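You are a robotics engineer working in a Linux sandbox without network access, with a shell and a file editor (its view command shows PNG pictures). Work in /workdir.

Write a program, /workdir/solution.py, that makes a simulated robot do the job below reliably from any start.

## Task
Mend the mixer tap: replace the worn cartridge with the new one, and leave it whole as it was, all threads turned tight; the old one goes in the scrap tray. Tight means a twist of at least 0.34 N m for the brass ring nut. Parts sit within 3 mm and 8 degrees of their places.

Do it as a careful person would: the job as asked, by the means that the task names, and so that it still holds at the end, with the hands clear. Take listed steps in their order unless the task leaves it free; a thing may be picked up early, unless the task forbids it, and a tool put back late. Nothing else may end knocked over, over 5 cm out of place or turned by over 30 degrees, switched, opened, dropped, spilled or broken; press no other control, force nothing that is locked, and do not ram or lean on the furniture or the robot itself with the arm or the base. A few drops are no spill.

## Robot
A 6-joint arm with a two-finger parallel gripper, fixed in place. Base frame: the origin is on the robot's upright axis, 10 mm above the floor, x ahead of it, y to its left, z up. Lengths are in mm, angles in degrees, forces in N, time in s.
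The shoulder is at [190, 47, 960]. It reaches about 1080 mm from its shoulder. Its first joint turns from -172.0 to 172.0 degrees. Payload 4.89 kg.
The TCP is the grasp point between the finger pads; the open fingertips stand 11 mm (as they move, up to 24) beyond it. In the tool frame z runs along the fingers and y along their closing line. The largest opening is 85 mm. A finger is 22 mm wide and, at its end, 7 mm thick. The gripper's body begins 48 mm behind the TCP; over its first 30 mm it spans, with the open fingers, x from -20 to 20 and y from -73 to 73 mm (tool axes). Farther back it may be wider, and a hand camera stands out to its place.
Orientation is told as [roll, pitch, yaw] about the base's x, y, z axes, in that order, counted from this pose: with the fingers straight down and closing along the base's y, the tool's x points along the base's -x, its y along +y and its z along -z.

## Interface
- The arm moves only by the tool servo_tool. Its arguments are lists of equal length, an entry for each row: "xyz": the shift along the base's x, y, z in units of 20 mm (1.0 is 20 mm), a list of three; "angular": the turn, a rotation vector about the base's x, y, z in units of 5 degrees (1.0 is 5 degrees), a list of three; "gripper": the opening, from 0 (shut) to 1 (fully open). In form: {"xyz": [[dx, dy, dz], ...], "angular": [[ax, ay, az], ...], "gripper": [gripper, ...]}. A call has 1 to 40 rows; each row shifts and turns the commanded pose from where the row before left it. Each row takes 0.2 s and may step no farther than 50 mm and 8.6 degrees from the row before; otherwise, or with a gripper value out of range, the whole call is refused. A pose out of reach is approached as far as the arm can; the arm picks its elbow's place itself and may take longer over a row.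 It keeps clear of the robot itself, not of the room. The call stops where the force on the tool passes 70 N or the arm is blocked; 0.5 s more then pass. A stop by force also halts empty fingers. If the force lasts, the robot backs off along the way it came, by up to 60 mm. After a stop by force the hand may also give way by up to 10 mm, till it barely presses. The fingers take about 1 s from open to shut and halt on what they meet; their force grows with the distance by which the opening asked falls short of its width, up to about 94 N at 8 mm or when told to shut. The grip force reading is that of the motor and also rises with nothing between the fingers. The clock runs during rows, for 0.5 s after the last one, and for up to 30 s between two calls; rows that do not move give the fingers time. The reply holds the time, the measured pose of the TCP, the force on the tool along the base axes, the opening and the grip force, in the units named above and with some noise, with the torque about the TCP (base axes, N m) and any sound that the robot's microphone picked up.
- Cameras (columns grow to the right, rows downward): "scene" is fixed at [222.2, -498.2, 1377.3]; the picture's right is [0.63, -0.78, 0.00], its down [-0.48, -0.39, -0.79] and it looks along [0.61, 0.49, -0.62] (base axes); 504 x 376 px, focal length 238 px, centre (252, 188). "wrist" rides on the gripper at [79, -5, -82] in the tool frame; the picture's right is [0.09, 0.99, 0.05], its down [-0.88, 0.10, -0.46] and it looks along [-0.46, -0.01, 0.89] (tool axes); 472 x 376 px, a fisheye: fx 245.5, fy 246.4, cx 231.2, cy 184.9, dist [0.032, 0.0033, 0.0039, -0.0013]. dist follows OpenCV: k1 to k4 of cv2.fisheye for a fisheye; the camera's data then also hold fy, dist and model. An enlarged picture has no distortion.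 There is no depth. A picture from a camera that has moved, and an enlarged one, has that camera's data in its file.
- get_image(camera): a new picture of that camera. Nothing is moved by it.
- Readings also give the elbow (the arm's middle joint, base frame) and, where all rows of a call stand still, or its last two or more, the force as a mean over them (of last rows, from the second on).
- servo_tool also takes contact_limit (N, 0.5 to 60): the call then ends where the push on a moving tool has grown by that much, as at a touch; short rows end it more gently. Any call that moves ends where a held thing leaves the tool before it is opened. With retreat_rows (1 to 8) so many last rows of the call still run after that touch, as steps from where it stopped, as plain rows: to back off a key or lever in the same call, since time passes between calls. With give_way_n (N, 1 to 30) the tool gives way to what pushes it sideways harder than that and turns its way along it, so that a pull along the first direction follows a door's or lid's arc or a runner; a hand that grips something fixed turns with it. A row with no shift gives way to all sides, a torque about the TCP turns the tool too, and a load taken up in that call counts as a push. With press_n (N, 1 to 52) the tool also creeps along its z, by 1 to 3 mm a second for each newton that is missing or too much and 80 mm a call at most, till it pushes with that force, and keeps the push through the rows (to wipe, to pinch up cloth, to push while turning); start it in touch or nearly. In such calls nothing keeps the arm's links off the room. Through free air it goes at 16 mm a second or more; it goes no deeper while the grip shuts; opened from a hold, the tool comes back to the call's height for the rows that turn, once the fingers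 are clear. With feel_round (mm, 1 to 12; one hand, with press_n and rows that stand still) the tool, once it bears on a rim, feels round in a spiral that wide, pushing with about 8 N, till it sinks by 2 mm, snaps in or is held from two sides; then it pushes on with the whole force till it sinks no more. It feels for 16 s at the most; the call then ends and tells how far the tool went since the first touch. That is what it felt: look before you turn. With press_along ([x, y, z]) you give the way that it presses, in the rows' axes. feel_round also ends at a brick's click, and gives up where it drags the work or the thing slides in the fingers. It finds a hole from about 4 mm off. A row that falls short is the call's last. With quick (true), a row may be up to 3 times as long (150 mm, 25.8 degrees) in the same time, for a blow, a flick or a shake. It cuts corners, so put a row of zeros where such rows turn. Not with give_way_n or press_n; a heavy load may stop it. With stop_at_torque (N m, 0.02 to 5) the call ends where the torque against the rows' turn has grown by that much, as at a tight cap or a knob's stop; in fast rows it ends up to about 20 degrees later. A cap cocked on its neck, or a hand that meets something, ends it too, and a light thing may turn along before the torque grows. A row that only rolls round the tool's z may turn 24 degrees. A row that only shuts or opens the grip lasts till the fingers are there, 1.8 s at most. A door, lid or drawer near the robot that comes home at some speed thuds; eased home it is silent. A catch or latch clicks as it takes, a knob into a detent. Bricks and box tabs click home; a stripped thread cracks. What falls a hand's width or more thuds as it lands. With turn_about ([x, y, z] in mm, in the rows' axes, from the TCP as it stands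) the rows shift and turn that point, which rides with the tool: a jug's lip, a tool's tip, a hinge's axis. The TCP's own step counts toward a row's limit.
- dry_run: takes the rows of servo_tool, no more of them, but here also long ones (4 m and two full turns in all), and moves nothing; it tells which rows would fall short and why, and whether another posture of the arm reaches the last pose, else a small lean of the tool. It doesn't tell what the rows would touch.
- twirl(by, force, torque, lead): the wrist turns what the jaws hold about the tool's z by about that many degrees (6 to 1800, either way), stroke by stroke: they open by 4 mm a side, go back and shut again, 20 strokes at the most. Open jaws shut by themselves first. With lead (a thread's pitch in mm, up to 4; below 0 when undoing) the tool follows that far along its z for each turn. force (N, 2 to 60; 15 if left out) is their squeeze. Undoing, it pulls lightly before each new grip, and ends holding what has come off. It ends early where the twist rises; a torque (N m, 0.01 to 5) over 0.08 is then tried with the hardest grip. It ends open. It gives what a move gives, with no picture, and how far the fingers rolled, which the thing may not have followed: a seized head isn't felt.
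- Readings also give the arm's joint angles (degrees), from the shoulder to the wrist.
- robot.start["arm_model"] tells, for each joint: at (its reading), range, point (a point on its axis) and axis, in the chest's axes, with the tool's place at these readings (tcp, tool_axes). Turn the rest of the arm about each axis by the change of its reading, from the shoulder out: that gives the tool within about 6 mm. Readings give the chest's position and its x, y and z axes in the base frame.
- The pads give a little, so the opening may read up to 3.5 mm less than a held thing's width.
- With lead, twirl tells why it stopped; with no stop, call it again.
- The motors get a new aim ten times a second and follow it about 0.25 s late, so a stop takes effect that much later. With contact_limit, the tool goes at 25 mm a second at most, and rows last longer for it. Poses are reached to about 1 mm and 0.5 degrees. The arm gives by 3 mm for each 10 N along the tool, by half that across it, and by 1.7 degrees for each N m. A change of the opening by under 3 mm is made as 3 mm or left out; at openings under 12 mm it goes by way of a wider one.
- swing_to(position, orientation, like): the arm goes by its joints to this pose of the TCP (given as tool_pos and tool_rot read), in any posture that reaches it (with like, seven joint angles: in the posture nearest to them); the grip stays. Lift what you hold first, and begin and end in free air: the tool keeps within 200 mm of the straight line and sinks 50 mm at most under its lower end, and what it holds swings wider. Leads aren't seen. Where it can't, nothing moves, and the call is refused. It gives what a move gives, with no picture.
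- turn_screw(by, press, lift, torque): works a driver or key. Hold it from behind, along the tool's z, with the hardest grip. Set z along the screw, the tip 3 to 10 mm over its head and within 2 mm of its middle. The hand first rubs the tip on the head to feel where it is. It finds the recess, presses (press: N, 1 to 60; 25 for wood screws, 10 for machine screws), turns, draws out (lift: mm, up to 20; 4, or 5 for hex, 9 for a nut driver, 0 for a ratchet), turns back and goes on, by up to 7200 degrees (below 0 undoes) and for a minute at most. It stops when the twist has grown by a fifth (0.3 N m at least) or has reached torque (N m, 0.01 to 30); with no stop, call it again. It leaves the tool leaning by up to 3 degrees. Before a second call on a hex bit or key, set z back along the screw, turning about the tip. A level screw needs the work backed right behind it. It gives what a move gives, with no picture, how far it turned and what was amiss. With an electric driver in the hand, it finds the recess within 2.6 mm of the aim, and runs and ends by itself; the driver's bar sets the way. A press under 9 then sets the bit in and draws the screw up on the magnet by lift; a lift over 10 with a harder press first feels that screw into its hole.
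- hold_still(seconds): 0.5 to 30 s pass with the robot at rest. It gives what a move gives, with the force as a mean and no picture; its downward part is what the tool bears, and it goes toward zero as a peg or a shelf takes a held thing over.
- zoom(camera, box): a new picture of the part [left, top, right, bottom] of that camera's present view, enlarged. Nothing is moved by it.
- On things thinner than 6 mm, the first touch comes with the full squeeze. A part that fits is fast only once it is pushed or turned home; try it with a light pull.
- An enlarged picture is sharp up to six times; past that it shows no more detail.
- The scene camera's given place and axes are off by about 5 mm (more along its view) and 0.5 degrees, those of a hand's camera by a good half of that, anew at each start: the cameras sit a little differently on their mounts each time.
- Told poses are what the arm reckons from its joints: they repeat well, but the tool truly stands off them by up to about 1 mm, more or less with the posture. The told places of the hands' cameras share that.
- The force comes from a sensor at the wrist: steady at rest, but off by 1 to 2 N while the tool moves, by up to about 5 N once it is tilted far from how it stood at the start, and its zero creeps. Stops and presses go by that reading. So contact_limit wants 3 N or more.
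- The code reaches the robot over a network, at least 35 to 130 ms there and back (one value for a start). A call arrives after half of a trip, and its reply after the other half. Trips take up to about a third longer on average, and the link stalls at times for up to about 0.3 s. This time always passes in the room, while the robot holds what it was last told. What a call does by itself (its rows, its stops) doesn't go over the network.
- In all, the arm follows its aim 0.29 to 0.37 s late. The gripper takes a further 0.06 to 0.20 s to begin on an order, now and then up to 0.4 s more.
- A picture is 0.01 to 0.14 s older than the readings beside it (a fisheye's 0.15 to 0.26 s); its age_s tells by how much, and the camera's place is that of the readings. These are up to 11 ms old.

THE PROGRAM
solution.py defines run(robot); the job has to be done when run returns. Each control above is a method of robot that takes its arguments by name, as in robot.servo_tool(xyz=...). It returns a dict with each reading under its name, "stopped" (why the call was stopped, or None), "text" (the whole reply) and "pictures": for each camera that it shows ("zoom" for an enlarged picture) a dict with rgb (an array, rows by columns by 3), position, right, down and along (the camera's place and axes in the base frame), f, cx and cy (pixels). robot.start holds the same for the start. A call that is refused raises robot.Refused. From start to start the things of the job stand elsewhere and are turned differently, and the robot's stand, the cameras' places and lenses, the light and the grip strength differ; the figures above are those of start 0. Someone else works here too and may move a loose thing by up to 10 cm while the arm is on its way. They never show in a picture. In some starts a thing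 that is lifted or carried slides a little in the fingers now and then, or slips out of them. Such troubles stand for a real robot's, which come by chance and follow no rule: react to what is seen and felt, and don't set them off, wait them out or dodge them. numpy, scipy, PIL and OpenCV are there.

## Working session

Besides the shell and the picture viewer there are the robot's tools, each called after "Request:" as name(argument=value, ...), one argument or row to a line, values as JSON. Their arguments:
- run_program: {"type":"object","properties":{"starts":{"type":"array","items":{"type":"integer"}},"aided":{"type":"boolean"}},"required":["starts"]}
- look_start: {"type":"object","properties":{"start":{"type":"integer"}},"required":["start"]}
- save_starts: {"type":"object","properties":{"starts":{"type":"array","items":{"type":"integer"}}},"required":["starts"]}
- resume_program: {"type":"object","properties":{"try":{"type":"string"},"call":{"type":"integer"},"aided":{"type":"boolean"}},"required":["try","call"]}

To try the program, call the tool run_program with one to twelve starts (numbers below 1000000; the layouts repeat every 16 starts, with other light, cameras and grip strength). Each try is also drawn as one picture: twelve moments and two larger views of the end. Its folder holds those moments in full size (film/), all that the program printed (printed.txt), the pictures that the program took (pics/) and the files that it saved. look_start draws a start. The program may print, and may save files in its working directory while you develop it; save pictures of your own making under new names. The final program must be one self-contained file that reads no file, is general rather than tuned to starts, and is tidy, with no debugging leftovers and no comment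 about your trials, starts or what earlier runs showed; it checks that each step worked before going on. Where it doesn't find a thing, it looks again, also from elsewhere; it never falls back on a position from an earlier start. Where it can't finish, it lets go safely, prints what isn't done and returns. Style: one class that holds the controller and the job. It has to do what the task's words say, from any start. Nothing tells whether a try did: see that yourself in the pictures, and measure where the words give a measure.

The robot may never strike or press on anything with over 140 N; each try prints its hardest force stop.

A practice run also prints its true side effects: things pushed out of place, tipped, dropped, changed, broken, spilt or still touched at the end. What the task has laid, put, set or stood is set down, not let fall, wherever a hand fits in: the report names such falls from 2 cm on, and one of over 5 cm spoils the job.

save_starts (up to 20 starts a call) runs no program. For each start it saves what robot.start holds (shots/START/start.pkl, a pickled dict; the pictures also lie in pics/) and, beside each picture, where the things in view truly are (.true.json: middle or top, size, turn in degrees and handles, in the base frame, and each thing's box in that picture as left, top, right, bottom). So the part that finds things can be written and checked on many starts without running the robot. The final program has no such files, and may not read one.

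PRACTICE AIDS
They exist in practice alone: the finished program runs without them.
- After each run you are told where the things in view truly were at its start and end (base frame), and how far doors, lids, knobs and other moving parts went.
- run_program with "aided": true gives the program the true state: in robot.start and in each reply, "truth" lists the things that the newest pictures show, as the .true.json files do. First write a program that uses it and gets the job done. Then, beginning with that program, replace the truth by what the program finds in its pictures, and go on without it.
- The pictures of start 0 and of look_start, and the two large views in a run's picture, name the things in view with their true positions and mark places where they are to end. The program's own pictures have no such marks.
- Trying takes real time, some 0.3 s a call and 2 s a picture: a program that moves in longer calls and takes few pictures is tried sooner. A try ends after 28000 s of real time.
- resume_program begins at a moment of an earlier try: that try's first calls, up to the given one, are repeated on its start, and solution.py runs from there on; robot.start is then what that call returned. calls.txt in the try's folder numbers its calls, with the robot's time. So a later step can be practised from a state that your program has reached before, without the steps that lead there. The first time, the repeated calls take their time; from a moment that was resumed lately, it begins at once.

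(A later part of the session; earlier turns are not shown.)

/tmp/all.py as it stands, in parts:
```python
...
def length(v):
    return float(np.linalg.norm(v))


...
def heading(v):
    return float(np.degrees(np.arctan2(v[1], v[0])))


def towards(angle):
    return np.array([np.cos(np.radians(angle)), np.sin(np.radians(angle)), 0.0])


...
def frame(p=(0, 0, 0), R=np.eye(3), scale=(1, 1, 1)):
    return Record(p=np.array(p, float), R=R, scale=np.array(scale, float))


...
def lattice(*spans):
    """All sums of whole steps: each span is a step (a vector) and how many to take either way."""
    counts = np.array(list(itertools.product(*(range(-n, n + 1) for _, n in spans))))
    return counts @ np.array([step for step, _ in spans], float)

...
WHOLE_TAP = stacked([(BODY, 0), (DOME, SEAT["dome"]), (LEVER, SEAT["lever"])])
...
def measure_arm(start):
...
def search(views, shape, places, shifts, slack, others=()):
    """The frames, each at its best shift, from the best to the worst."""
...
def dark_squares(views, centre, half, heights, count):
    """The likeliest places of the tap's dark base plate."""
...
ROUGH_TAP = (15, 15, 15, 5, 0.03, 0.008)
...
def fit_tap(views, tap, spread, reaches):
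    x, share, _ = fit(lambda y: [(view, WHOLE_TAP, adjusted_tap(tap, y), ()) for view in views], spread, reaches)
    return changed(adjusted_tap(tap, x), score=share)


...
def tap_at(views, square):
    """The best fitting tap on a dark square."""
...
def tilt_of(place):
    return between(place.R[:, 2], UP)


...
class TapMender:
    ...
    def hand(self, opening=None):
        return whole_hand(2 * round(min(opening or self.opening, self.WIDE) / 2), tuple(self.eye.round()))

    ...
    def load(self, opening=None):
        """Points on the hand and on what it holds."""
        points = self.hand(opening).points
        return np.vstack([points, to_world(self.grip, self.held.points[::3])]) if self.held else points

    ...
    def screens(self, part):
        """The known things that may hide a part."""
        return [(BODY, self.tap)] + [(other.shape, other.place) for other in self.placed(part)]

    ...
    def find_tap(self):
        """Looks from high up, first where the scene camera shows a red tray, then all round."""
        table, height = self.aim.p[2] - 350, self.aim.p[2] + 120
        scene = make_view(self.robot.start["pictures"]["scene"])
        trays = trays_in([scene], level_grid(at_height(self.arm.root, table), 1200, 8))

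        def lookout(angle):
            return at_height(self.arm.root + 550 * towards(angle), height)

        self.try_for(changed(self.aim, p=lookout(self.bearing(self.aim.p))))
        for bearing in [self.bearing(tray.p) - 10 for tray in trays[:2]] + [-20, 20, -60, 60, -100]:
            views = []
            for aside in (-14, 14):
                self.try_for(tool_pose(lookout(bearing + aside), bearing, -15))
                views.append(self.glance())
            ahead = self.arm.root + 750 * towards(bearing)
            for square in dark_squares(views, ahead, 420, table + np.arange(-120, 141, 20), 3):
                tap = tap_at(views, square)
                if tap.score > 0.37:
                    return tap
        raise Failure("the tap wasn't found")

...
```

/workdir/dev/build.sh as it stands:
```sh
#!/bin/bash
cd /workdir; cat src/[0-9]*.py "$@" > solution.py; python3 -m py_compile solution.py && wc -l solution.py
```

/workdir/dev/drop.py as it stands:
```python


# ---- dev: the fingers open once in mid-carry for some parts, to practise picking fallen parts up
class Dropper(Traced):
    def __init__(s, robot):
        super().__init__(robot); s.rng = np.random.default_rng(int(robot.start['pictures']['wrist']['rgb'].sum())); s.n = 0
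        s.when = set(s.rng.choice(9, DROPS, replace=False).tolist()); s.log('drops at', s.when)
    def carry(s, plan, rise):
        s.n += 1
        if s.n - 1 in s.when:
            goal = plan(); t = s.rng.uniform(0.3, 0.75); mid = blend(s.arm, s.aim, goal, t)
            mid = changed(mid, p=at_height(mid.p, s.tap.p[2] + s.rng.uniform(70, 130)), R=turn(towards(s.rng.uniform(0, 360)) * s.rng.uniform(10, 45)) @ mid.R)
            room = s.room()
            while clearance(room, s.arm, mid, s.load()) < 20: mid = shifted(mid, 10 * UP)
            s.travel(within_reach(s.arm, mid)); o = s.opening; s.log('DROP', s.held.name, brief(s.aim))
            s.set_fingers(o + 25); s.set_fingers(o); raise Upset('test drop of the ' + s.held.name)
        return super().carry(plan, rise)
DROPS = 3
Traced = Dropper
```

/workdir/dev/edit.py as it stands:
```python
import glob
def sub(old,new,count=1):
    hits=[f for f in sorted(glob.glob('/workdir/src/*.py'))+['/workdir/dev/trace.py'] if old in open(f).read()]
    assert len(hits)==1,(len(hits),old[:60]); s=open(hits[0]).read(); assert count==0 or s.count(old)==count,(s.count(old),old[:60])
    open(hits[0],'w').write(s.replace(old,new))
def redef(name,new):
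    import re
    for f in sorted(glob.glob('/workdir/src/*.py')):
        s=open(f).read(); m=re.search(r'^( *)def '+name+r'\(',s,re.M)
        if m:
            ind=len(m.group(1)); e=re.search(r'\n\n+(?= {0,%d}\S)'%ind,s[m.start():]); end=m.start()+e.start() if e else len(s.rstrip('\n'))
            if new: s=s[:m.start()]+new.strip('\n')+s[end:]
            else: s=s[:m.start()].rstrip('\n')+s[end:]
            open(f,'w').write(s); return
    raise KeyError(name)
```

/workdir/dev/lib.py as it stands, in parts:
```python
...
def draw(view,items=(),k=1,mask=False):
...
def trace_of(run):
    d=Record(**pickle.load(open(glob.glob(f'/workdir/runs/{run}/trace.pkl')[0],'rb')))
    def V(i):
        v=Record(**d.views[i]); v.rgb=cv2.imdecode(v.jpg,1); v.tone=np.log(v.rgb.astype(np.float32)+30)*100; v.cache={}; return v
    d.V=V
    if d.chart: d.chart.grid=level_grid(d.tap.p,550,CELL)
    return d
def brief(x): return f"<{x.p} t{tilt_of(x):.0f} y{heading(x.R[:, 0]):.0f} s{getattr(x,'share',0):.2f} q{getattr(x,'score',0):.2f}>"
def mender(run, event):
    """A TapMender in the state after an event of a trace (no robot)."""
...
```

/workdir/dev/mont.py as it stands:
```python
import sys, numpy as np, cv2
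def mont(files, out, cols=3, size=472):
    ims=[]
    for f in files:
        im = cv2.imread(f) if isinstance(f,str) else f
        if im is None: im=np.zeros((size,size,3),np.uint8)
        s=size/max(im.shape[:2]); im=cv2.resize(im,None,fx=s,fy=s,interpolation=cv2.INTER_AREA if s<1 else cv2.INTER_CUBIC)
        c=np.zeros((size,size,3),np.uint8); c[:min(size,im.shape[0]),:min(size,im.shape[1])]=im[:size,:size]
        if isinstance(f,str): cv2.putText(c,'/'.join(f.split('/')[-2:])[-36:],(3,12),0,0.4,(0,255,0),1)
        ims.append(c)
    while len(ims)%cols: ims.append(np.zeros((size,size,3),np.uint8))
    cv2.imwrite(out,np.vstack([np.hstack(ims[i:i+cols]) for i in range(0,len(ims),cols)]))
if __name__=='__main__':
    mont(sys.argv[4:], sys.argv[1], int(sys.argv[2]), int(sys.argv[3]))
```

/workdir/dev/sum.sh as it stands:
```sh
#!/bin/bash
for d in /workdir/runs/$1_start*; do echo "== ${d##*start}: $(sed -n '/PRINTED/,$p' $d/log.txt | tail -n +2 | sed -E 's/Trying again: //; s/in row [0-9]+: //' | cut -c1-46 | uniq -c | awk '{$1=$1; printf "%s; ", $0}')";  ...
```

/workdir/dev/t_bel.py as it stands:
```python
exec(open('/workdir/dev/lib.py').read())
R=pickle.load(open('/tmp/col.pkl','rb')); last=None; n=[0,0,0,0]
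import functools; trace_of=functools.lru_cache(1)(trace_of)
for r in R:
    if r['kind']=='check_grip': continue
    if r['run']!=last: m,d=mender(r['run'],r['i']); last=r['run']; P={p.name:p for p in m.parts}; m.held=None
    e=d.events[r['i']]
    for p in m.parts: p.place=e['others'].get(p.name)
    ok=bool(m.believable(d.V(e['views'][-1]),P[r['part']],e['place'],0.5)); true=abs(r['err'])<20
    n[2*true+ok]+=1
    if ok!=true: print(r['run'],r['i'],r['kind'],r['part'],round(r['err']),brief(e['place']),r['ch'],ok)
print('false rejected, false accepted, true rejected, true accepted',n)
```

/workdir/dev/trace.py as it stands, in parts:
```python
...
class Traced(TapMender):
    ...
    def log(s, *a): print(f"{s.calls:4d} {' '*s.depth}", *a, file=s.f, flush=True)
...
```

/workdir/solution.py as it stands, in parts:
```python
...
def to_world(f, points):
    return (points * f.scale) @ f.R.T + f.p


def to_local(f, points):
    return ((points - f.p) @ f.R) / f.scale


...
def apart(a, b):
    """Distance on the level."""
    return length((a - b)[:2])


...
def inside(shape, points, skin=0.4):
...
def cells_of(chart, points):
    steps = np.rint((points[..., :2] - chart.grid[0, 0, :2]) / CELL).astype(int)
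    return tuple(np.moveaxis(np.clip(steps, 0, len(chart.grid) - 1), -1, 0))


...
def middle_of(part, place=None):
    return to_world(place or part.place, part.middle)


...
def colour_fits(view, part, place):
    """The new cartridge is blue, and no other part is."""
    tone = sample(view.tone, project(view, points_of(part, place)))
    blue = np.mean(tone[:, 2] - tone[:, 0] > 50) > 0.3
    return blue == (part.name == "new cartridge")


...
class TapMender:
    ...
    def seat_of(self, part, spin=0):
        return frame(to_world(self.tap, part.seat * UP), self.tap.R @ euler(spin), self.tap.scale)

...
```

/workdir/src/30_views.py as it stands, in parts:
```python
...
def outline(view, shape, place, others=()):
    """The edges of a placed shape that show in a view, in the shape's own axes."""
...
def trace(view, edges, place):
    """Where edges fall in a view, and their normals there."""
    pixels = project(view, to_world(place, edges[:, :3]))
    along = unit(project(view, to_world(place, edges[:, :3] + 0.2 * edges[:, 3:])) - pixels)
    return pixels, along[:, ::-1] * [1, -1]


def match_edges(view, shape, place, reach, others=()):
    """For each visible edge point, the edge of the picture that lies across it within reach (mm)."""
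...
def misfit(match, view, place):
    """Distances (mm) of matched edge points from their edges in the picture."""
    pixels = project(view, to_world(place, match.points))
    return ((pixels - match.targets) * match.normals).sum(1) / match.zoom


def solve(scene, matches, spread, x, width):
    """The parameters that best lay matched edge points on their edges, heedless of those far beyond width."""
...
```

View /tmp/m.png

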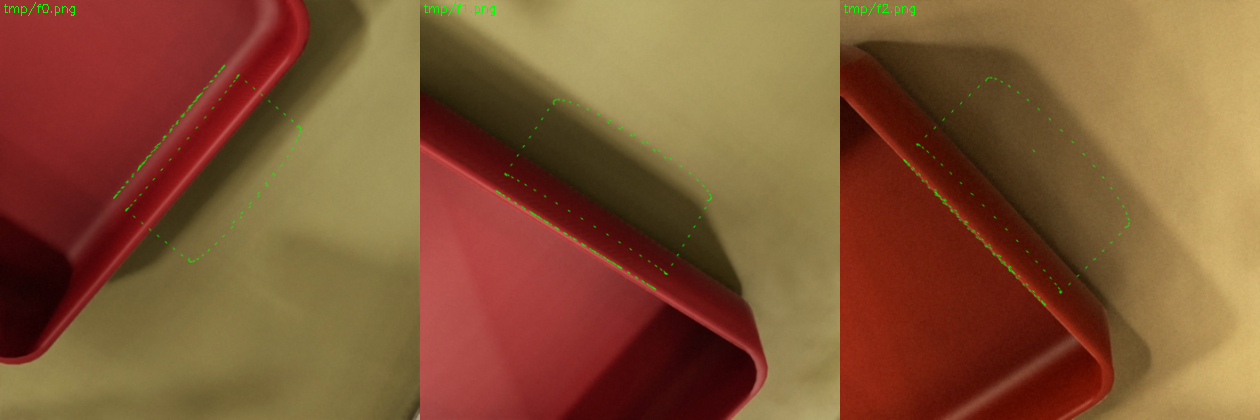

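```bash
cd /workdir && cat >> src/30_views.py <<'E'


def weakest_share(view, shape, place, others):
    """The share of a shape's edges that a picture bears out, for the direction of edges where it is least."""
    match = match_edges(view, shape, place, 1.2, others)
    met = match.normals[(np.abs(misfit(match, view, place)) < max(0.8, 1.2 / match.zoom)) & (match.weights > 0.25)]
    normals = trace(view, outline(view, shape, place, others), place)[1]
    return np.linalg.eigvals(np.linalg.solve(normals.T @ normals + np.eye(2), met.T @ met)).real.min()
E
cat > /tmp/p.py <<'E'
exec(open('/workdir/dev/lib.py').read())
R=pickle.load(open('/tmp/col.pkl','rb')); last=None
for r in R:
    if r['run']!=last: m,d=mender(r['run'],r['i']); last=r['run']; P={p.name:p for p in m.parts}; m.held=None
    e=d.events[r['i']]
    for p in m.parts: p.place=e['others'].get(p.name)
    r['w']=100*weakest_share(d.V(e['views'][-1]),P[r['part']].shape,e['place'],m.screens(P[r['part']])); r['tilt']=tilt_of(e['place'])
for p in P:
    print(p,np.percentile([r['w'] for r in R if r['part']==p and abs(r['err'])<9 and r['kind']!='check_grip'],[0,1,5,50]),'grip',np.percentile([r['w'] for r in R if r['part']==p and abs(r['err'])<9 and r['kind']=='check_grip'],[0,1,5,50]),
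     'lying',np.sort([r['w'] for r in R if r['part']==p and abs(r['err'])<9 and r['kind']!='check_grip' and 30<r['tilt']<150])[:5],'false',np.sort([r['w'] for r in R if r['part']==p and abs(r['err'])>25 and r['kind']!='check_grip'])[-12:])
for r in R:
    if (r['run'],r['i']) in (('022_start6',26),('022_start6',55),('024_start32',18)): print(r['w'])
E
python3 /tmp/p.py
```

```text
lever [75.2 76.2 77.8 85.7] grip [64.1 67.1 71.4 83.4] lying [] false [53.7]
dome [80.6 86.9 90.2 94. ] grip [62.4 64.2 67.9 86.4] lying [84.4 91.4] false [48.1 95.1 97.1]
ring nut [70.6 74.8 80.4 93. ] grip [74.  79.6 83.  88.4] lying [70.6 72.6 75.1 77.7 77.8] false [62.9 63.  64.2 66.6 67.3 68.4 69.4 70.4 72.4 73.3 73.9 77.5]
worn cartridge [73.2 77.7 79.9 90.5] grip [70.4 71.4 77.5 83.7] lying [73.2 78.2 81.5 82.8 83.1] false []
new cartridge [78.2 81.6 83.9 91.4] grip [72.7 73.2 76.  82.1] lying [82.3 82.8 82.8 82.8 83.4] false []
4.848081216974986
14.157677638933464
39.42743654886238
```

```bash
cd /workdir && cat > /tmp/e.py <<'E'
exec(open('/workdir/dev/edit.py').read())
redef('believable','''
    def believable(self, view, part, place, share=0.55):
        """Whether a fit is close all round, of the right colour, over the table and not inside anything else."""
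        edges, others = to_world(place, part.shape.edges[:, :3]), self.screens(part)
        clash = any(inside(shape, to_local(other, edges), 5).mean() > 0.12 for shape, other in others)
        sunk = apart(middle_of(part, place), self.tap.p) < 25 and place.p[2] < self.seat_of(part).p[2] - 9
        return (place.share >= share and not clash and not sunk and self.chart.top[cells_of(self.chart, place.p)]
                and colour_fits(view, part, place, others) and weakest_share(view, part.shape, place, others) > share + 0.04)
''')
E
python3 /tmp/e.py; python3 dev/t_bel.py; dev/build.sh dev/trace.py dev/drop.py; sed -i 's/^DROPS = 3/DROPS = 2/' solution.py
```

```text
022_start5 9 inspect dome -225 <[741.5 -87.4 684.9] t180 y0 s0.91 q3.97> [  4.7 -13.5] True
022_start5 10 recheck dome -225 <[741.2 -87.2 685.3] t180 y0 s0.87 q3.17> [  5.  -13.2] True
false rejected, false accepted, true rejected, true accepted [57, 2, 0, 1060]
1970 solution.py
```

Request:
run_program(
  starts=[32,35,36,39,40,44,45,46,47,0,1,2],
  aided=true,
)

```text
start 32: the program ran to its end; ended at 1246 s after 568 calls; force stops 0; side effects: none; picture: runs/025_start32/film.png
truly, at the start (base frame, mm): new cartridge middle [933.0, -264.0, 788.0], turned -32.0 degrees; chrome dome middle [888.0, -180.0, 844.0], turned -86.0 degrees; tap lever middle [857.0, -182.0, 883.0], turned -86.0 degrees; scrap top [815.0, 5.0, 756.0], turned -78.0 degrees; scrap tray middle [815.0, 5.0, 766.0], turned -78.0 degrees
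truly, at the end (base frame, mm): chrome dome middle [888.0, -180.0, 844.0], turned -86.0 degrees; tap lever middle [857.0, -181.0, 883.0], turned -88.0 degrees; worn cartridge middle [816.0, 7.0, 792.0], turned -74.0 degrees; scrap top [815.0, 5.0, 756.0], turned -78.0 degrees; scrap tray middle [815.0, 5.0, 766.0], turned -78.0 degrees; toilet brush middle [1041.0, -401.0, 936.0], turned -125.0 degrees; leaflet middle [1138.0, -80.0, 870.0], turned -93.0 degrees
4 retries; The tap is mended.
calls 568 pics 158 real 1260

start 35: the program ran to its end; ended at 666 s after 324 calls; force stops 0; side effects: none; picture: runs/025_start35/film.png
truly, at the start (base frame, mm): new cartridge middle [28.0, -814.0, 872.0], turned 175.0 degrees; chrome dome middle [195.0, -736.0, 934.0], turned -140.0 degrees; tap lever middle [173.0, -710.0, 978.0], turned -140.0 degrees; scrap top [405.0, -557.0, 836.0], turned -180.0 degrees; scrap tray middle [405.0, -557.0, 847.0], turned -180.0 degrees
truly, at the end (base frame, mm): new cartridge middle [28.0, -814.0, 872.0], turned 175.0 degrees; brass ring nut middle [149.0, -577.0, 847.0], turned 25.0 degrees; chrome dome middle [15.0, -697.0, 854.0], turned -153.0 degrees; tap lever middle [224.0, -536.0, 850.0], turned -135.0 degrees; worn cartridge middle [189.0, -717.0, 951.0], turned 175.0 degrees; scrap top [405.0, -557.0, 836.0], turned -180.0 degrees; leaflet middle [336.0, -908.0, 978.0], turned -140.0 degrees; scrap tray middle [405.0, -557.0, 847.0], turned -180.0 degrees
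1 retries; Stopped: the worn cartridge wasn't found. Not done: scrapping the worn
calls 324 pics 111 real 735

start 36: the program ran to its end; ended at 1347 s after 642 calls; force stops 0; side effects: none; picture: runs/025_start36/film.png
truly, at the start (base frame, mm): new cartridge middle [708.0, 91.0, 692.0], turned -11.0 degrees; chrome dome middle [667.0, 308.0, 751.0], turned -47.0 degrees; tap lever middle [644.0, 286.0, 793.0], turned -47.0 degrees; scrap top [482.0, 443.0, 658.0], turned -35.0 degrees; tropical insect spray can middle [789.0, 209.0, 724.0], turned 17.0 degrees
truly, at the end (base frame, mm): chrome dome middle [667.0, 308.0, 751.0], turned -48.0 degrees; tap lever middle [644.0, 286.0, 793.0], turned -47.0 degrees; worn cartridge middle [482.0, 447.0, 696.0], turned -45.0 degrees; scrap top [482.0, 443.0, 658.0], turned -35.0 degrees; tropical insect spray can middle [789.0, 209.0, 724.0], turned 17.0 degrees; scrap tray middle [482.0, 443.0, 667.0], turned -35.0 degrees; leaflet middle [909.0, 390.0, 776.0], turned -38.0 degrees
2 retries; The tap is mended.
calls 642 pics 137 real 1430

start 39: the program ran to its end; ended at 1194 s after 606 calls; force stops 0; side effects: none; picture: runs/025_start39/film.png
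truly, at the start (base frame, mm): new cartridge middle [682.0, -378.0, 722.0], turned 136.0 degrees; chrome dome middle [791.0, -218.0, 779.0], turned -89.0 degrees; tap lever middle [761.0, -219.0, 819.0], turned -89.0 degrees; scrap top [780.0, 8.0, 689.0], turned -112.0 degrees
truly, at the end (base frame, mm): chrome dome middle [791.0, -218.0, 779.0], turned 136.0 degrees; tap lever middle [761.0, -219.0, 819.0], turned -88.0 degrees; worn cartridge middle [781.0, 10.0, 726.0], turned -90.0 degrees; scrap top [781.0, 10.0, 689.0], turned -112.0 degrees; leaflet middle [984.0, -286.0, 820.0], turned -99.0 degrees; scrap tray middle [781.0, 10.0, 699.0], turned -112.0 degrees
2 retries; The tap is mended.
calls 606 pics 121 real 1159

start 40: the program ran to its end; ended at 786 s after 340 calls; force stops 0; side effects: none; picture: runs/025_start40/film.png
truly, at the start (base frame, mm): new cartridge middle [856.0, -470.0, 798.0], turned 158.0 degrees; chrome dome middle [821.0, -303.0, 851.0], turned -93.0 degrees; tap lever middle [792.0, -302.0, 888.0], turned -93.0 degrees; scrap top [741.0, -24.0, 768.0], turned -56.0 degrees
truly, at the end (base frame, mm): new cartridge middle [856.0, -470.0, 798.0], turned 158.0 degrees; brass ring nut middle [682.0, -214.0, 776.0], turned 59.0 degrees; chrome dome middle [672.0, -373.0, 782.0], turned 81.0 degrees; tap lever middle [821.0, -163.0, 779.0], turned -90.0 degrees; worn cartridge middle [825.0, -137.0, 793.0], turned -104.0 degrees; scrap top [741.0, -24.0, 768.0], turned -56.0 degrees; scrap tray middle [741.0, -24.0, 778.0], turned -56.0 degrees; leaflet middle [1111.0, -301.0, 888.0], turned -80.0 degrees
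3 retries; Stopped: the worn cartridge wasn't found. Not done: scrapping the worn
calls 340 pics 136 real 807

start 44: the program ran to its end; ended at 640 s after 298 calls; force stops 0; side effects: none; picture: runs/025_start44/film.png
truly, at the start (base frame, mm): new cartridge middle [816.0, -419.0, 843.0], turned 163.0 degrees; chrome dome middle [788.0, -321.0, 903.0], turned -86.0 degrees; tap lever middle [755.0, -324.0, 945.0], turned -86.0 degrees; scrap top [766.0, -77.0, 809.0], turned -109.0 degrees
truly, at the end (base frame, mm): new cartridge middle [816.0, -419.0, 843.0], turned 163.0 degrees; brass ring nut middle [654.0, -402.0, 818.0], turned 14.0 degrees; chrome dome middle [638.0, -217.0, 825.0], turned -91.0 degrees; tap lever middle [680.0, -476.0, 822.0], turned -90.0 degrees; worn cartridge middle [914.0, -245.0, 822.0], turned 0.0 degrees; scrap top [766.0, -77.0, 809.0], turned -109.0 degrees; scrap tray middle [766.0, -77.0, 820.0], turned -109.0 degrees; leaflet middle [1037.0, -250.0, 953.0], turned -93.0 degrees; hair dye box middle [716.0, -603.0, 893.0], turned 44.0 degrees
12 retries; Stopped: it didn't work in several attempts. Not done: scrapping the w
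calls 298 pics 86 real 599

start 45: the program ran to its end; ended at 402 s after 192 calls; force stops 0; side effects: tp dome on the floor; picture: runs/025_start45/film.png
truly, at the start (base frame, mm): new cartridge middle [453.0, -509.0, 764.0], turned -58.0 degrees; chrome dome middle [689.0, -446.0, 820.0], turned -174.0 degrees; tap lever middle [686.0, -415.0, 860.0], turned -174.0 degrees; scrap top [854.0, -346.0, 732.0], turned -150.0 degrees; hair dye box middle [503.0, -292.0, 810.0], turned -50.0 degrees
truly, at the end (base frame, mm): new cartridge middle [453.0, -509.0, 764.0], turned -58.0 degrees; brass ring nut middle [689.0, -446.0, 819.0], turned -174.0 degrees; tap lever middle [483.0, -398.0, 744.0], turned -176.0 degrees; worn cartridge middle [689.0, -446.0, 827.0], turned -174.0 degrees; scrap top [854.0, -346.0, 732.0], turned -150.0 degrees; hair dye box middle [503.0, -292.0, 810.0], turned -50.0 degrees; leaflet middle [626.0, -677.0, 854.0], turned 174.0 degrees; scrap tray middle [854.0, -346.0, 742.0], turned -150.0 degrees
2 retries; Stopped: the dome wasn't found. Not done: taking off the dome, taking 
calls 192 pics 99 real 498

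start 46: the program ran to its end; ended at 931 s after 434 calls; force stops 0; side effects: enamel toothpaste tube tipped; enamel toothpaste tube was pushed out of place; picture: runs/025_start46/film.png
truly, at the start (base frame, mm): new cartridge middle [606.0, -545.0, 754.0], turned -12.0 degrees; chrome dome middle [722.0, -296.0, 806.0], turned -90.0 degrees; tap lever middle [692.0, -296.0, 842.0], turned -90.0 degrees; scrap top [613.0, -169.0, 725.0], turned -71.0 degrees
truly, at the end (base frame, mm): chrome dome middle [722.0, -296.0, 806.0], turned -88.0 degrees; tap lever middle [692.0, -296.0, 842.0], turned -91.0 degrees; worn cartridge middle [614.0, -168.0, 758.0], turned -73.0 degrees; scrap top [613.0, -169.0, 725.0], turned -71.0 degrees; scrap tray middle [613.0, -169.0, 735.0], turned -71.0 degrees; enamel toothpaste tube middle [745.0, -374.0, 741.0], turned -36.0 degrees; leaflet middle [1006.0, -278.0, 851.0], turned -99.0 degrees; warm light bulb box middle [733.0, 93.0, 770.0], turned 92.0 degrees
2 retries; The tap is mended.
calls 434 pics 101 real 909

start 47: the program ran to its end; ended at 1152 s after 536 calls; force stops 0; side effects: none; picture: runs/025_start47/film.png
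truly, at the start (base frame, mm): new cartridge middle [774.0, -302.0, 720.0], turned 25.0 degrees; chrome dome middle [771.0, -158.0, 776.0], turned -87.0 degrees; tap lever middle [739.0, -159.0, 815.0], turned -87.0 degrees; scrap top [711.0, 86.0, 689.0], turned -68.0 degrees; scrap tray middle [711.0, 86.0, 698.0], turned -68.0 degrees
truly, at the end (base frame, mm): chrome dome middle [771.0, -158.0, 776.0], turned 37.0 degrees; tap lever middle [739.0, -158.0, 815.0], turned -89.0 degrees; worn cartridge middle [712.0, 86.0, 724.0], turned -77.0 degrees; scrap top [709.0, 85.0, 689.0], turned -70.0 degrees; scrap tray middle [709.0, 85.0, 698.0], turned -70.0 degrees; leaflet middle [1012.0, -157.0, 809.0], turned -104.0 degrees
4 retries; The tap is mended.
calls 536 pics 130 real 1115

start 0: the program ran to its end; ended at 333 s after 156 calls; force stops 0; side effects: none; picture: runs/025_start0/film.png
truly, at the start (base frame, mm): new cartridge middle [933.0, -264.0, 788.0], turned -32.0 degrees; chrome dome middle [888.0, -180.0, 844.0], turned -86.0 degrees; tap lever middle [857.0, -182.0, 883.0], turned -86.0 degrees; scrap top [815.0, 5.0, 756.0], turned -78.0 degrees
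truly, at the end (base frame, mm): new cartridge middle [1003.0, -228.0, 768.0], turned -66.0 degrees; chrome dome middle [888.0, -180.0, 844.0], turned -86.0 degrees; tap lever middle [941.0, -406.0, 765.0], turned -87.0 degrees; worn cartridge middle [888.0, -180.0, 851.0], turned -86.0 degrees; scrap top [815.0, 5.0, 756.0], turned -78.0 degrees; scrap tray middle [815.0, 5.0, 766.0], turned -78.0 degrees; enamel toothpaste tube middle [835.0, -423.0, 829.0], turned -65.0 degrees; leaflet middle [1138.0, -80.0, 870.0], turned -93.0 degrees
12 retries; Stopped: it didn't work in several attempts. Not done: taking off the 
calls 156 pics 53 real 323

start 1: the program ran to its end; ended at 336 s after 130 calls; force stops 0; side effects: tp lever on the floor; picture: runs/025_start1/film.png
truly, at the start (base frame, mm): new cartridge middle [888.0, -405.0, 706.0], turned 177.0 degrees; chrome dome middle [868.0, -277.0, 759.0], turned -90.0 degrees; tap lever middle [839.0, -277.0, 797.0], turned -90.0 degrees; scrap top [819.0, -58.0, 676.0], turned -53.0 degrees
truly, at the end (base frame, mm): new cartridge middle [888.0, -405.0, 706.0], turned 177.0 degrees; chrome dome middle [868.0, -277.0, 759.0], turned -90.0 degrees; tap lever middle [921.0, -172.0, 23.0], turned -35.0 degrees; worn cartridge middle [868.0, -277.0, 766.0], turned -90.0 degrees; scrap top [819.0, -58.0, 676.0], turned -53.0 degrees; warm light bulb box middle [788.0, -494.0, 723.0], turned 69.0 degrees; scrap tray middle [819.0, -58.0, 686.0], turned -53.0 degrees; leaflet middle [1099.0, -182.0, 794.0], turned -76.0 degrees
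1 retries; Stopped: the lever wasn't found. Not done: taking off the lever, takin
calls 130 pics 77 real 504

start 2: the program ran to its end; ended at 70 s after 37 calls; force stops 0; side effects: none; picture: runs/025_start2/film.png
truly, at the start (base frame, mm): new cartridge middle [848.0, -347.0, 776.0], turned -172.0 degrees; chrome dome middle [728.0, -351.0, 839.0], turned -91.0 degrees; tap lever middle [694.0, -350.0, 883.0], turned -91.0 degrees; scrap top [720.0, -43.0, 741.0], turned -82.0 degrees; sage refill soap bottle middle [543.0, -239.0, 847.0], turned -12.0 degrees
truly, at the end (base frame, mm): new cartridge middle [848.0, -347.0, 776.0], turned -172.0 degrees; chrome dome middle [728.0, -351.0, 839.0], turned -91.0 degrees; tap lever middle [694.0, -350.0, 883.0], turned -91.0 degrees; scrap top [720.0, -43.0, 741.0], turned -82.0 degrees; sage refill soap bottle middle [543.0, -239.0, 847.0], turned -12.0 degrees; scrap tray middle [720.0, -43.0, 751.0], turned -82.0 degrees
0 retries; Stopped: the tap couldn't be measured. Not done: taking off the lever,
calls 37 pics 19 real 46
```

```bash
cd /workdir; dev/sum.sh 025; cat runs/025_start2/log.txt | cut -c1-200; cat src/35_tap.py
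```

```text
== 0: 1 test drop of the lever; 11 there is no room to grasp the lever; 1 Stopped: it didn't work in several attempts. N; 
 149    = inspect lever True <[ 908.9 -407.   780.2] t178 y-176 s0.80> v51 ERR [-0.6  0.9  0.5] tilt 178/177 yaw -179
== 1: 1 test drop of the lever; 1 Stopped: the lever wasn't found. Not done: tak; 
  92    = inspect lever False None v48 truth [921.0, -172.0, 23.0] 177
== 2: 1 Stopped: the tap couldn't be measured. Not don; 
== 32: 1 test drop of the new cartridge; 3 stopped the held thing left the tool; the comm; 1 The tap is mended.; 
 567    = inspect worn cartridge True <[815.8   7.  757.4] t0 y15 s0.85> v156 ERR [-0.2  0.   1.4] tilt 0/0 yaw -1
== 35: 1 stopped the held thing left the tool; the comm; 1 Stopped: the worn cartridge wasn't found. Not; 
 320    = inspect worn cartridge False None v109 truth [189.0, -717.0, 951.0] 62
== 36: 2 test drop of the lever; 1 The tap is mended.; 
 641    = inspect worn cartridge True <[481.2 447.  658.7] t0 y46 s0.84> v135 ERR [-0.8  0.   0.4] tilt 0/0 yaw 1
== 39: 2 test drop of the dome; 1 The tap is mended.; 
 605    = inspect worn cartridge True <[780.9  10.1 690.3] t0 y0 s0.82> v119 ERR [-0.1  0.1  0.7] tilt 0/0 yaw 0
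== 40: 1 test drop of the dome; 1 stopped the held thing left the tool; the comm; 1 test drop of the worn cartridge; 1 Stopped: the worn cartridge wasn't found. Not; 
 336    = inspect worn cartridge False None v134 truth [825.0, -137.0, 793.0] 62
== 44: 1 test drop of the worn cartridge; 11 there is no room to grasp the worn cartridge; 1 Stopped: it didn't work in several attempts. N; 
 291    = inspect worn cartridge True <[ 914.2 -206.8  822.8] t90 y180 s0.69> v84 ERR [ 0.2 -0.2  0.8] tilt 90/90 yaw 90
== 45: 2 test drop of the dome; 1 Stopped: the dome wasn't found. Not done: taki; 
 180    = inspect dome False None v91 truth [128.0, -995.0, 31.0] 90
== 46: 2 test drop of the new cartridge; 1 The tap is mended.; 
 433    = inspect worn cartridge True <[ 613.9 -169.4  727.4] t0 y17 s0.87> v99 ERR [-0.1 -1.4  2.3] tilt 0/0 yaw -0
== 47: 1 test drop of the dome; 1 test drop of the lever; 1 the lever didn't come to rest where it should; 1 the lever keeps sliding in the fingers; 1 The tap is mended.; 
 535    = inspect worn cartridge True <[711.9  86.8 690.2] t0 y13 s0.87> v128 ERR [-0.1  0.8  1.6] tilt 0/0 yaw 0
   0  drops at {2, 3}
   0  survey
   5   = find_tap <[ 694.9 -291.4  821.1] t0 y-1>
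  33   !! survey the tap couldn't be measured
  33  recover
  37  PRINTED
Stopped: the tap couldn't be measured. Not done: taking off the lever, taking off the dome, taking off the ring nut, scrapping the worn cartridge, fitting the new cartridge, fitting the ring nut, fitt


# --------------------------------------------------------- finding the tap

def level_grid(centre, half, step):
    """Points on the level of the centre, indexed by x, then y."""
    steps = np.arange(-half, half + 1e-6, step)
    return np.stack([*np.meshgrid(steps, steps, indexing="ij"), np.zeros((len(steps),) * 2)], -1) + centre


def laid_flat(view, image, points):
    """An image's values at points of the room, and which of the points are in view."""
    pixels = project(view, points)
    return sample(image, pixels), sample(usable(view), pixels, nearest=True) > 0


def peaks(scores, size, count):
    found = np.argwhere(scores == ndimage.maximum_filter(scores, size))
    return [tuple(i) for i in found[np.argsort(-scores[tuple(found.T)])[:count]]]


def dark_squares(views, centre, half, heights, count):
    """The likeliest places of the tap's dark base plate."""
    step = 7.0
    probes = np.array([[(r, aside, 0) for r in (52, 80)] for aside in (-42, 0, 42)]) / step
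    yaws = np.arange(0, 90, 10)
    layers = []
    for z in heights:
        grid = level_grid(at_height(centre, z), half, step)
        total = np.zeros((len(yaws),) + grid.shape[:2], np.float32)
        for view in views:
            shade, seen = laid_flat(view, smoothed(view, 0.8).max(2), grid)
            shade = np.where(seen, shade, np.nan)
            for k, side in itertools.product(range(len(yaws)), range(4)):
                for pair in np.rint(probes @ euler(yaws[k] + 90 * side).T).astype(int):
                    inner, outer = (np.roll(shade, tuple(-probe[:2]), (0, 1)) for probe in pair)
                    total[k] += np.nan_to_num(np.tanh((outer - inner - 8) / 35))
        layers.append(total.max(0))
    return [at_height(grid[cell], heights[np.argmax(layers, 0)[cell]]) for cell in peaks(np.max(layers, 0), 15, count)]


ROUGH_TAP = (15, 15, 15, 5, 0.03, 0.008)


def adjusted_tap(tap, x):
    return frame(tap.p + x[:3], euler(x[3]) @ tap.R, tap.scale + x[4] + np.array([1, 1, -1]) * x[5])


def fit_tap(views, tap, spread, reaches):
    x, share, _ = fit(lambda y: [(view, WHOLE_TAP, adjusted_tap(tap, y), ()) for view in views], spread, reaches)
    return changed(adjusted_tap(tap, x), score=share)


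def calibrate(views, tap):
    """The tap's frame and size from wrist pictures at several turns, with the error of that camera's mount."""
    def scene(y):
        return [(remounted(view, y[6:]), WHOLE_TAP, adjusted_tap(tap, y), ()) for view in views]

    matches = []
    for view in views:
        shifts = lattice((2 * view.axes[0], 7), (2 * view.axes[1], 7), (4 * view.axes[2], 2))
        seen = fit_tap([view], search([view], WHOLE_TAP, [tap], shifts, 1.2)[0], (4, 4, 4, 0.7, 0.01, 0.004), (2.5, 1.5, 1))
        matches.append(match_edges(view, WHOLE_TAP, seen, 0.8))
    spread = np.array([6, 6, 6, 2, 0.03, 0.01, 3, 3, 4, 0.3, 0.3, 0.3])
    x = solve(scene, matches, spread, solve(scene, matches, spread, np.zeros(12), 3), 0.7)
    x, share, _ = fit(scene, spread, (1.2, 1), x)
    return changed(adjusted_tap(tap, x), score=share), x[6:]


def tap_at(views, square):
    """The best fitting tap on a dark square."""
    def on_square(middle, yaw, size):
        return frame(middle - euler(yaw) @ PLATE_MIDDLE * size, euler(yaw), (size,) * 3)

    depth = unit(square - np.mean([view.eye for view in views], 0))
    turns = [on_square(square, yaw, 1.02) for yaw in range(0, 360, 9)]
    taps = []
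    for rough in search(views, WHOLE_TAP, turns, lattice(((7, 0, 0), 3), ((0, 7, 0), 3), (22 * depth, 4)), 4)[:3]:
        near = [on_square(to_world(rough, PLATE_MIDDLE), heading(rough.R[:, 0]) + yaw, size)
                for yaw in (-4, 0, 4) for size in (0.9, 0.96, 1.02, 1.08, 1.14)]
        tap = search(views, WHOLE_TAP, near, lattice(((4, 0, 0), 3), ((0, 4, 0), 3), (12 * depth, 3)), 2)[0]
        taps.append(fit_tap(views, tap, ROUGH_TAP, (5, 3, 3)))
    return max(taps, key=lambda tap: tap.score)
```

```bash
cd /workdir && cat > /tmp/p.py <<'E'
exec(open('/workdir/dev/lib.py').read())
d=trace_of('025_start2'); V=[d.V(0),d.V(1)]; arm=measure_arm(d.start)
table=d.start['tool_pos'][2]-350; bearing=heading(-V[0].hand.R[:,0]); print(bearing,table)
ahead=arm.root+750*towards(bearing)
T=[]
for sq in dark_squares(V,ahead,420,table+np.arange(-120,141,20),3):
    t=tap_at(V,sq); T.append(t); print(sq,brief(t),t.scale*100)
for i in range(2): cv2.imwrite(f'/tmp/f{i}.png',draw(V[i],[(WHOLE_TAP,T[0])],2))
for i in (5,7): cv2.imwrite(f'/tmp/f{i}.png',draw(d.V(i),[(WHOLE_TAP,T[0])],1))
E
python3 /tmp/p.py; python3 dev/mont.py /tmp/m.png 2 700 /tmp/f0.png /tmp/f1.png /tmp/f5.png /tmp/f7.png
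```

```text
-13.199999999999996 758.8
[ 727.2 -325.3  738.8] <[ 728.5 -351.2  734.2] t0 y-1 s0.00 q0.56> [110.6 110.6 111. ]
[ 972.2 -493.3  778.8] <[ 963.7 -524.8  747.4] t0 y-105 s0.00 q0.22> [100.6 100.6 100.1]
[713.2 -45.3 778.8] <[733.8 -48.5 718.1] t0 y-83 s0.00 q0.20> [94.5 94.5 96.1]
```

View /tmp/m.png

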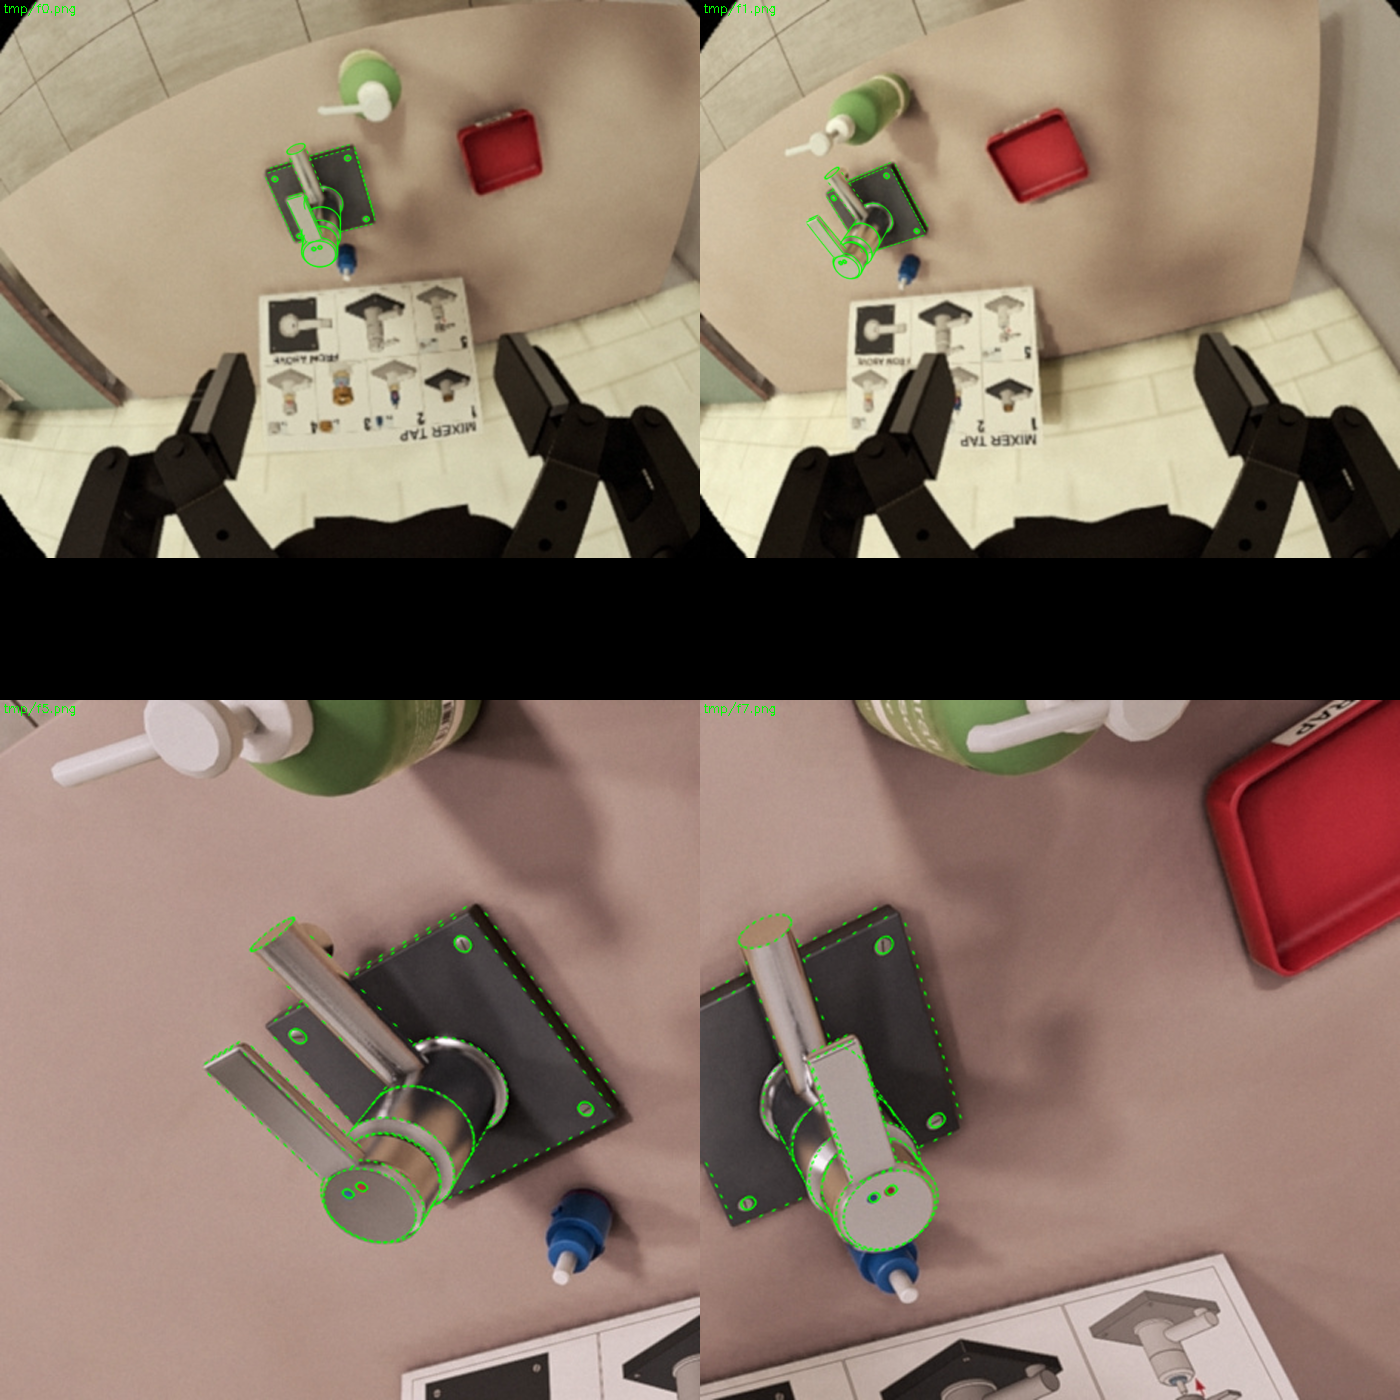

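```bash
cd /workdir && ls runs/025_start2/pics | head -8; cat > /tmp/p.py <<'E'
exec(open('/workdir/dev/lib.py').read())
d=trace_of('025_start2'); V=[d.V(0),d.V(1)]; arm=measure_arm(d.start)
table=d.start['tool_pos'][2]-350
for bearing in (-13.0,-13.1,-13.3,-13.4,-13.6):
  ahead=arm.root+750*towards(bearing)
  for sq in dark_squares(V,ahead,420,table+np.arange(-120,141,20),3)[:2]:
    t=tap_at(V,sq); print(bearing,sq,brief(t),t.scale*100,[round(fit_tap([v],t,(1e-3,)*4+(1e-5,)*2,(3,)).score,2) for v in V])
E
time python3 /tmp/p.py
```

```text
000_scene.json
000_scene.png
000_wrist.json
000_wrist.png
004_wrist.json
004_wrist.png
006_wrist.json
006_wrist.png
-13.0 [ 727.8 -329.7  738.8] <[ 728.6 -351.1  734.2] t0 y-1 s0.00 q0.55> [110.6 110.6 110.8] [0.57, 0.53]
-13.0 [ 972.8 -497.7  778.8] <[ 961.1 -520.4  751. ] t0 y-103 s0.00 q0.22> [98.5 98.5 97.9] [0.24, 0.2]
-13.1 [ 734.5 -338.   718.8] <[ 728.6 -351.1  734.1] t0 y-1 s0.00 q0.56> [110.6 110.6 110.8] [0.57, 0.53]
-13.1 [ 972.5 -492.   778.8] <[ 989.8 -483.3  730.7] t0 y81 s0.00 q0.22> [103.1 103.1 101.8] [0.25, 0.21]
-13.3 [ 726.9 -326.5  738.8] <[ 720.4 -347.7  750.4] t0 y-1 s0.00 q0.40> [107.7 107.7 108.3] [0.59, 0.23]
-13.3 [ 971.9 -494.5  778.8] <[ 982.9 -480.   736.5] t0 y80 s0.00 q0.22> [99.  99.  99.9] [0.26, 0.19]
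-13.4 [ 726.6 -327.8  738.8] <[ 694.9 -291.3  821.2] t0 y-1 s0.00 q0.36> [93.1 93.1 93.4] [0.19, 0.53]
-13.4 [ 971.6 -495.8  778.8] <[ 980.5 -478.7  739.6] t0 y81 s0.00 q0.21> [98.2 98.2 99.3] [0.22, 0.19]
-13.6 [ 726.  -330.4  738.8] <[ 728.6 -351.3  733.8] t0 y-1 s0.00 q0.57> [110.7 110.7 111.1] [0.58, 0.54]
-13.6 [ 978.  -498.4  778.8] <[ 977.4 -496.8  787.8] t0 y149 s0.00 q0.27> [89.9 89.9 92.8] [0.28, 0.24]
real	0m28.486s
user	0m28.454s
sys	0m0.095s
```

```bash
cd /workdir && cat > /tmp/e.py <<'E'
exec(open('/workdir/dev/edit.py').read())
sub('''        taps.append(fit_tap(views, tap, ROUGH_TAP, (5, 3, 3)))
    return max(taps, key=lambda tap: tap.score)''','''        taps += [fit_tap(views, tap, ROUGH_TAP, (5, 3, 3))] + [at_depth(views, view, tap) for view in views]
    return max(taps, key=lambda tap: tap.score)''')
sub('''def tap_at(views, square):''','''def at_depth(views, view, tap):
    """The tap fitted to one view, then moved along that sight and resized to suit all the views."""
    tap = fit_tap([view], tap, ROUGH_TAP, (5, 3))
    alike = [frame(view.eye + k * (tap.p - view.eye), tap.R, k * tap.scale)
             for k in np.arange(0.86, 1.2, 0.012) / tap.scale[0]]
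    tap = search(views, WHOLE_TAP, alike, lattice(((3, 0, 0), 1), ((0, 3, 0), 1)), 2)[0]
    return fit_tap(views, tap, ROUGH_TAP, (5, 3, 3))


def tap_at(views, square):''')
sub('''            for square in dark_squares(views, ahead, 420, table + np.arange(-120, 141, 20), 3):
                tap = tap_at(views, square)
                if tap.score > 0.37:
                    return tap
''','''            for square in dark_squares(views, ahead, 420, table + np.arange(-120, 141, 20), 3):
                tap = tap_at(views, square)
                if tap.score > 0.37 and all(weakest_share(view, WHOLE_TAP, tap, ()) > 0.36 for view in views):
                    return tap
''')
E
python3 /tmp/e.py; cat > dev/t_find.py <<'E'
exec(open('/workdir/dev/lib.py').read())
import re
def one(job):
    run,db=job
    d=trace_of(run); arm=measure_arm(d.start); table=d.start['tool_pos'][2]-350
    n=int(re.search(r'(\d+) += find_tap',open(f'/workdir/runs/{run}/log.txt').read()).group(1)); k=sum(v['call']<=n for v in d.views)
    true=d.tap.p if run!='025_start2' else np.array([728.5,-351.2,734.2]); out=[]
    for j in range(0,k,2):
        V=[d.V(j),d.V(j+1)]; bearing=heading(-V[0].hand.R[:,0])+db
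        for sq in dark_squares(V,arm.root+750*towards(bearing),420,table+np.arange(-120,141,20),3)[:2]:
            t=tap_at(V,sq); out.append(f"{j}: e{length(t.p-true):.0f} q{t.score:.2f} w"+'/'.join(f'{weakest_share(v,WHOLE_TAP,t,()):.2f}' for v in V))
    return f'{run} {db} '+' | '.join(out)
if __name__=='__main__':
    from multiprocessing import Pool
    jobs=[('025_start2',db) for db in (-0.1,-0.2)]+[(p.split('/')[-2],0) for p in sorted(glob.glob('/workdir/runs/02[145]_start*/trace.pkl'))]
    with Pool(2) as P:
        for r in P.imap(one,jobs): print(r,flush=True)
E
time OMP_NUM_THREADS=1 timeout 560 python3 dev/t_find.py
```

```text
025_start2 -0.1 0: e1 q0.56 w0.60/0.52 | 0: e286 q0.22 w0.22/0.14
025_start2 -0.2 0: e0 q0.56 w0.60/0.52 | 0: e284 q0.22 w0.24/0.15
021_start11 0 0: e6 q0.54 w0.62/0.53 | 0: e309 q0.25 w0.24/0.16
021_start13 0 0: e5 q0.56 w0.63/0.57 | 0: e247 q0.14 w0.12/0.14
021_start17 0 0: e6 q0.54 w0.62/0.50 | 0: e537 q0.27 w0.19/0.16
021_start19 0 0: e5 q0.57 w0.59/0.54 | 0: e109 q0.22 w0.18/0.22
021_start20 0 0: e7 q0.58 w0.67/0.53 | 0: e524 q0.17 w0.15/0.20
021_start21 0 0: e5 q0.62 w0.77/0.55 | 0: e317 q0.32 w0.37/0.30
021_start29 0 0: e6 q0.56 w0.62/0.54 | 0: e296 q0.25 w0.26/0.26
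021_start3 0 0: e8 q0.60 w0.62/0.58 | 0: e280 q0.18 w0.18/0.22
024_start32 0 0: e8 q0.53 w0.61/0.54 | 0: e255 q0.22 w0.19/0.25
024_start33 0 0: e6 q0.51 w0.53/0.43 | 0: e653 q0.30 w0.35/0.13
024_start34 0 0: e309 q0.22 w0.24/0.20 | 0: e6 q0.62 w0.68/0.59
024_start35 0 0: e3 q0.60 w0.67/0.54 | 0: e309 q0.25 w0.27/0.30
024_start36 0 0: e5 q0.51 w0.59/0.47 | 0: e291 q0.23 w0.25/0.28
024_start37 0 0: e7 q0.58 w0.69/0.52 | 0: e263 q0.27 w0.31/0.24
024_start38 0 0: e5 q0.63 w0.71/0.60 | 0: e386 q0.23 w0.25/0.22
024_start39 0 0: e8 q0.53 w0.62/0.48 | 0: e276 q0.29 w0.26/0.26
024_start40 0 0: e4 q0.51 w0.60/0.43 | 0: e351 q0.24 w0.27/0.23
024_start41 0 0: e9 q0.58 w0.56/0.69 | 0: e574 q0.23 w0.26/0.23
024_start42 0 0: e1 q0.58 w0.66/0.58 | 0: e234 q0.26 w0.22/0.28
024_start43 0 0: e8 q0.56 w0.66/0.53 | 0: e303 q0.27 w0.30/0.25
025_start0 0 0: e3 q0.51 w0.61/0.44 | 0: e219 q0.29 w0.31/0.17
025_start1 0 0: e3 q0.57 w0.58/0.56 | 0: e246 q0.26 w0.33/0.18
025_start2 0 0: e1 q0.56 w0.60/0.52 | 0: e283 q0.22 w0.23/0.16
025_start32 0 0: e8 q0.50 w0.56/0.54 | 0: e257 q0.27 w0.23/0.29
025_start35 0 0: e5 q0.58 w0.63/0.57 | 0: e308 q0.27 w0.30/0.27
025_start36 0 0: e5 q0.51 w0.62/0.46 | 0: e301 q0.23 w0.22/0.26
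025_start39 0 0: e8 q0.51 w0.59/0.47 | 0: e276 q0.26 w0.24/0.26
025_start40 0 0: e5 q0.51 w0.60/0.43 | 0: e351 q0.24 w0.27/0.23
025_start44 0 0: e7 q0.60 w0.67/0.55 | 0: e289 q0.22 w0.22/0.23
025_start45 0 0: e3 q0.60 w0.62/0.63 | 0: e286 q0.26 w0.27/0.23
025_start46 0 0: e3 q0.60 w0.69/0.56 | 0: e295 q0.28 w0.23/0.26
025_start47 0 0: e4 q0.57 w0.68/0.55 | 0: e329 q0.25 w0.27/0.24
real	4m12.176s
user	8m16.643s
sys	0m0.882s
```

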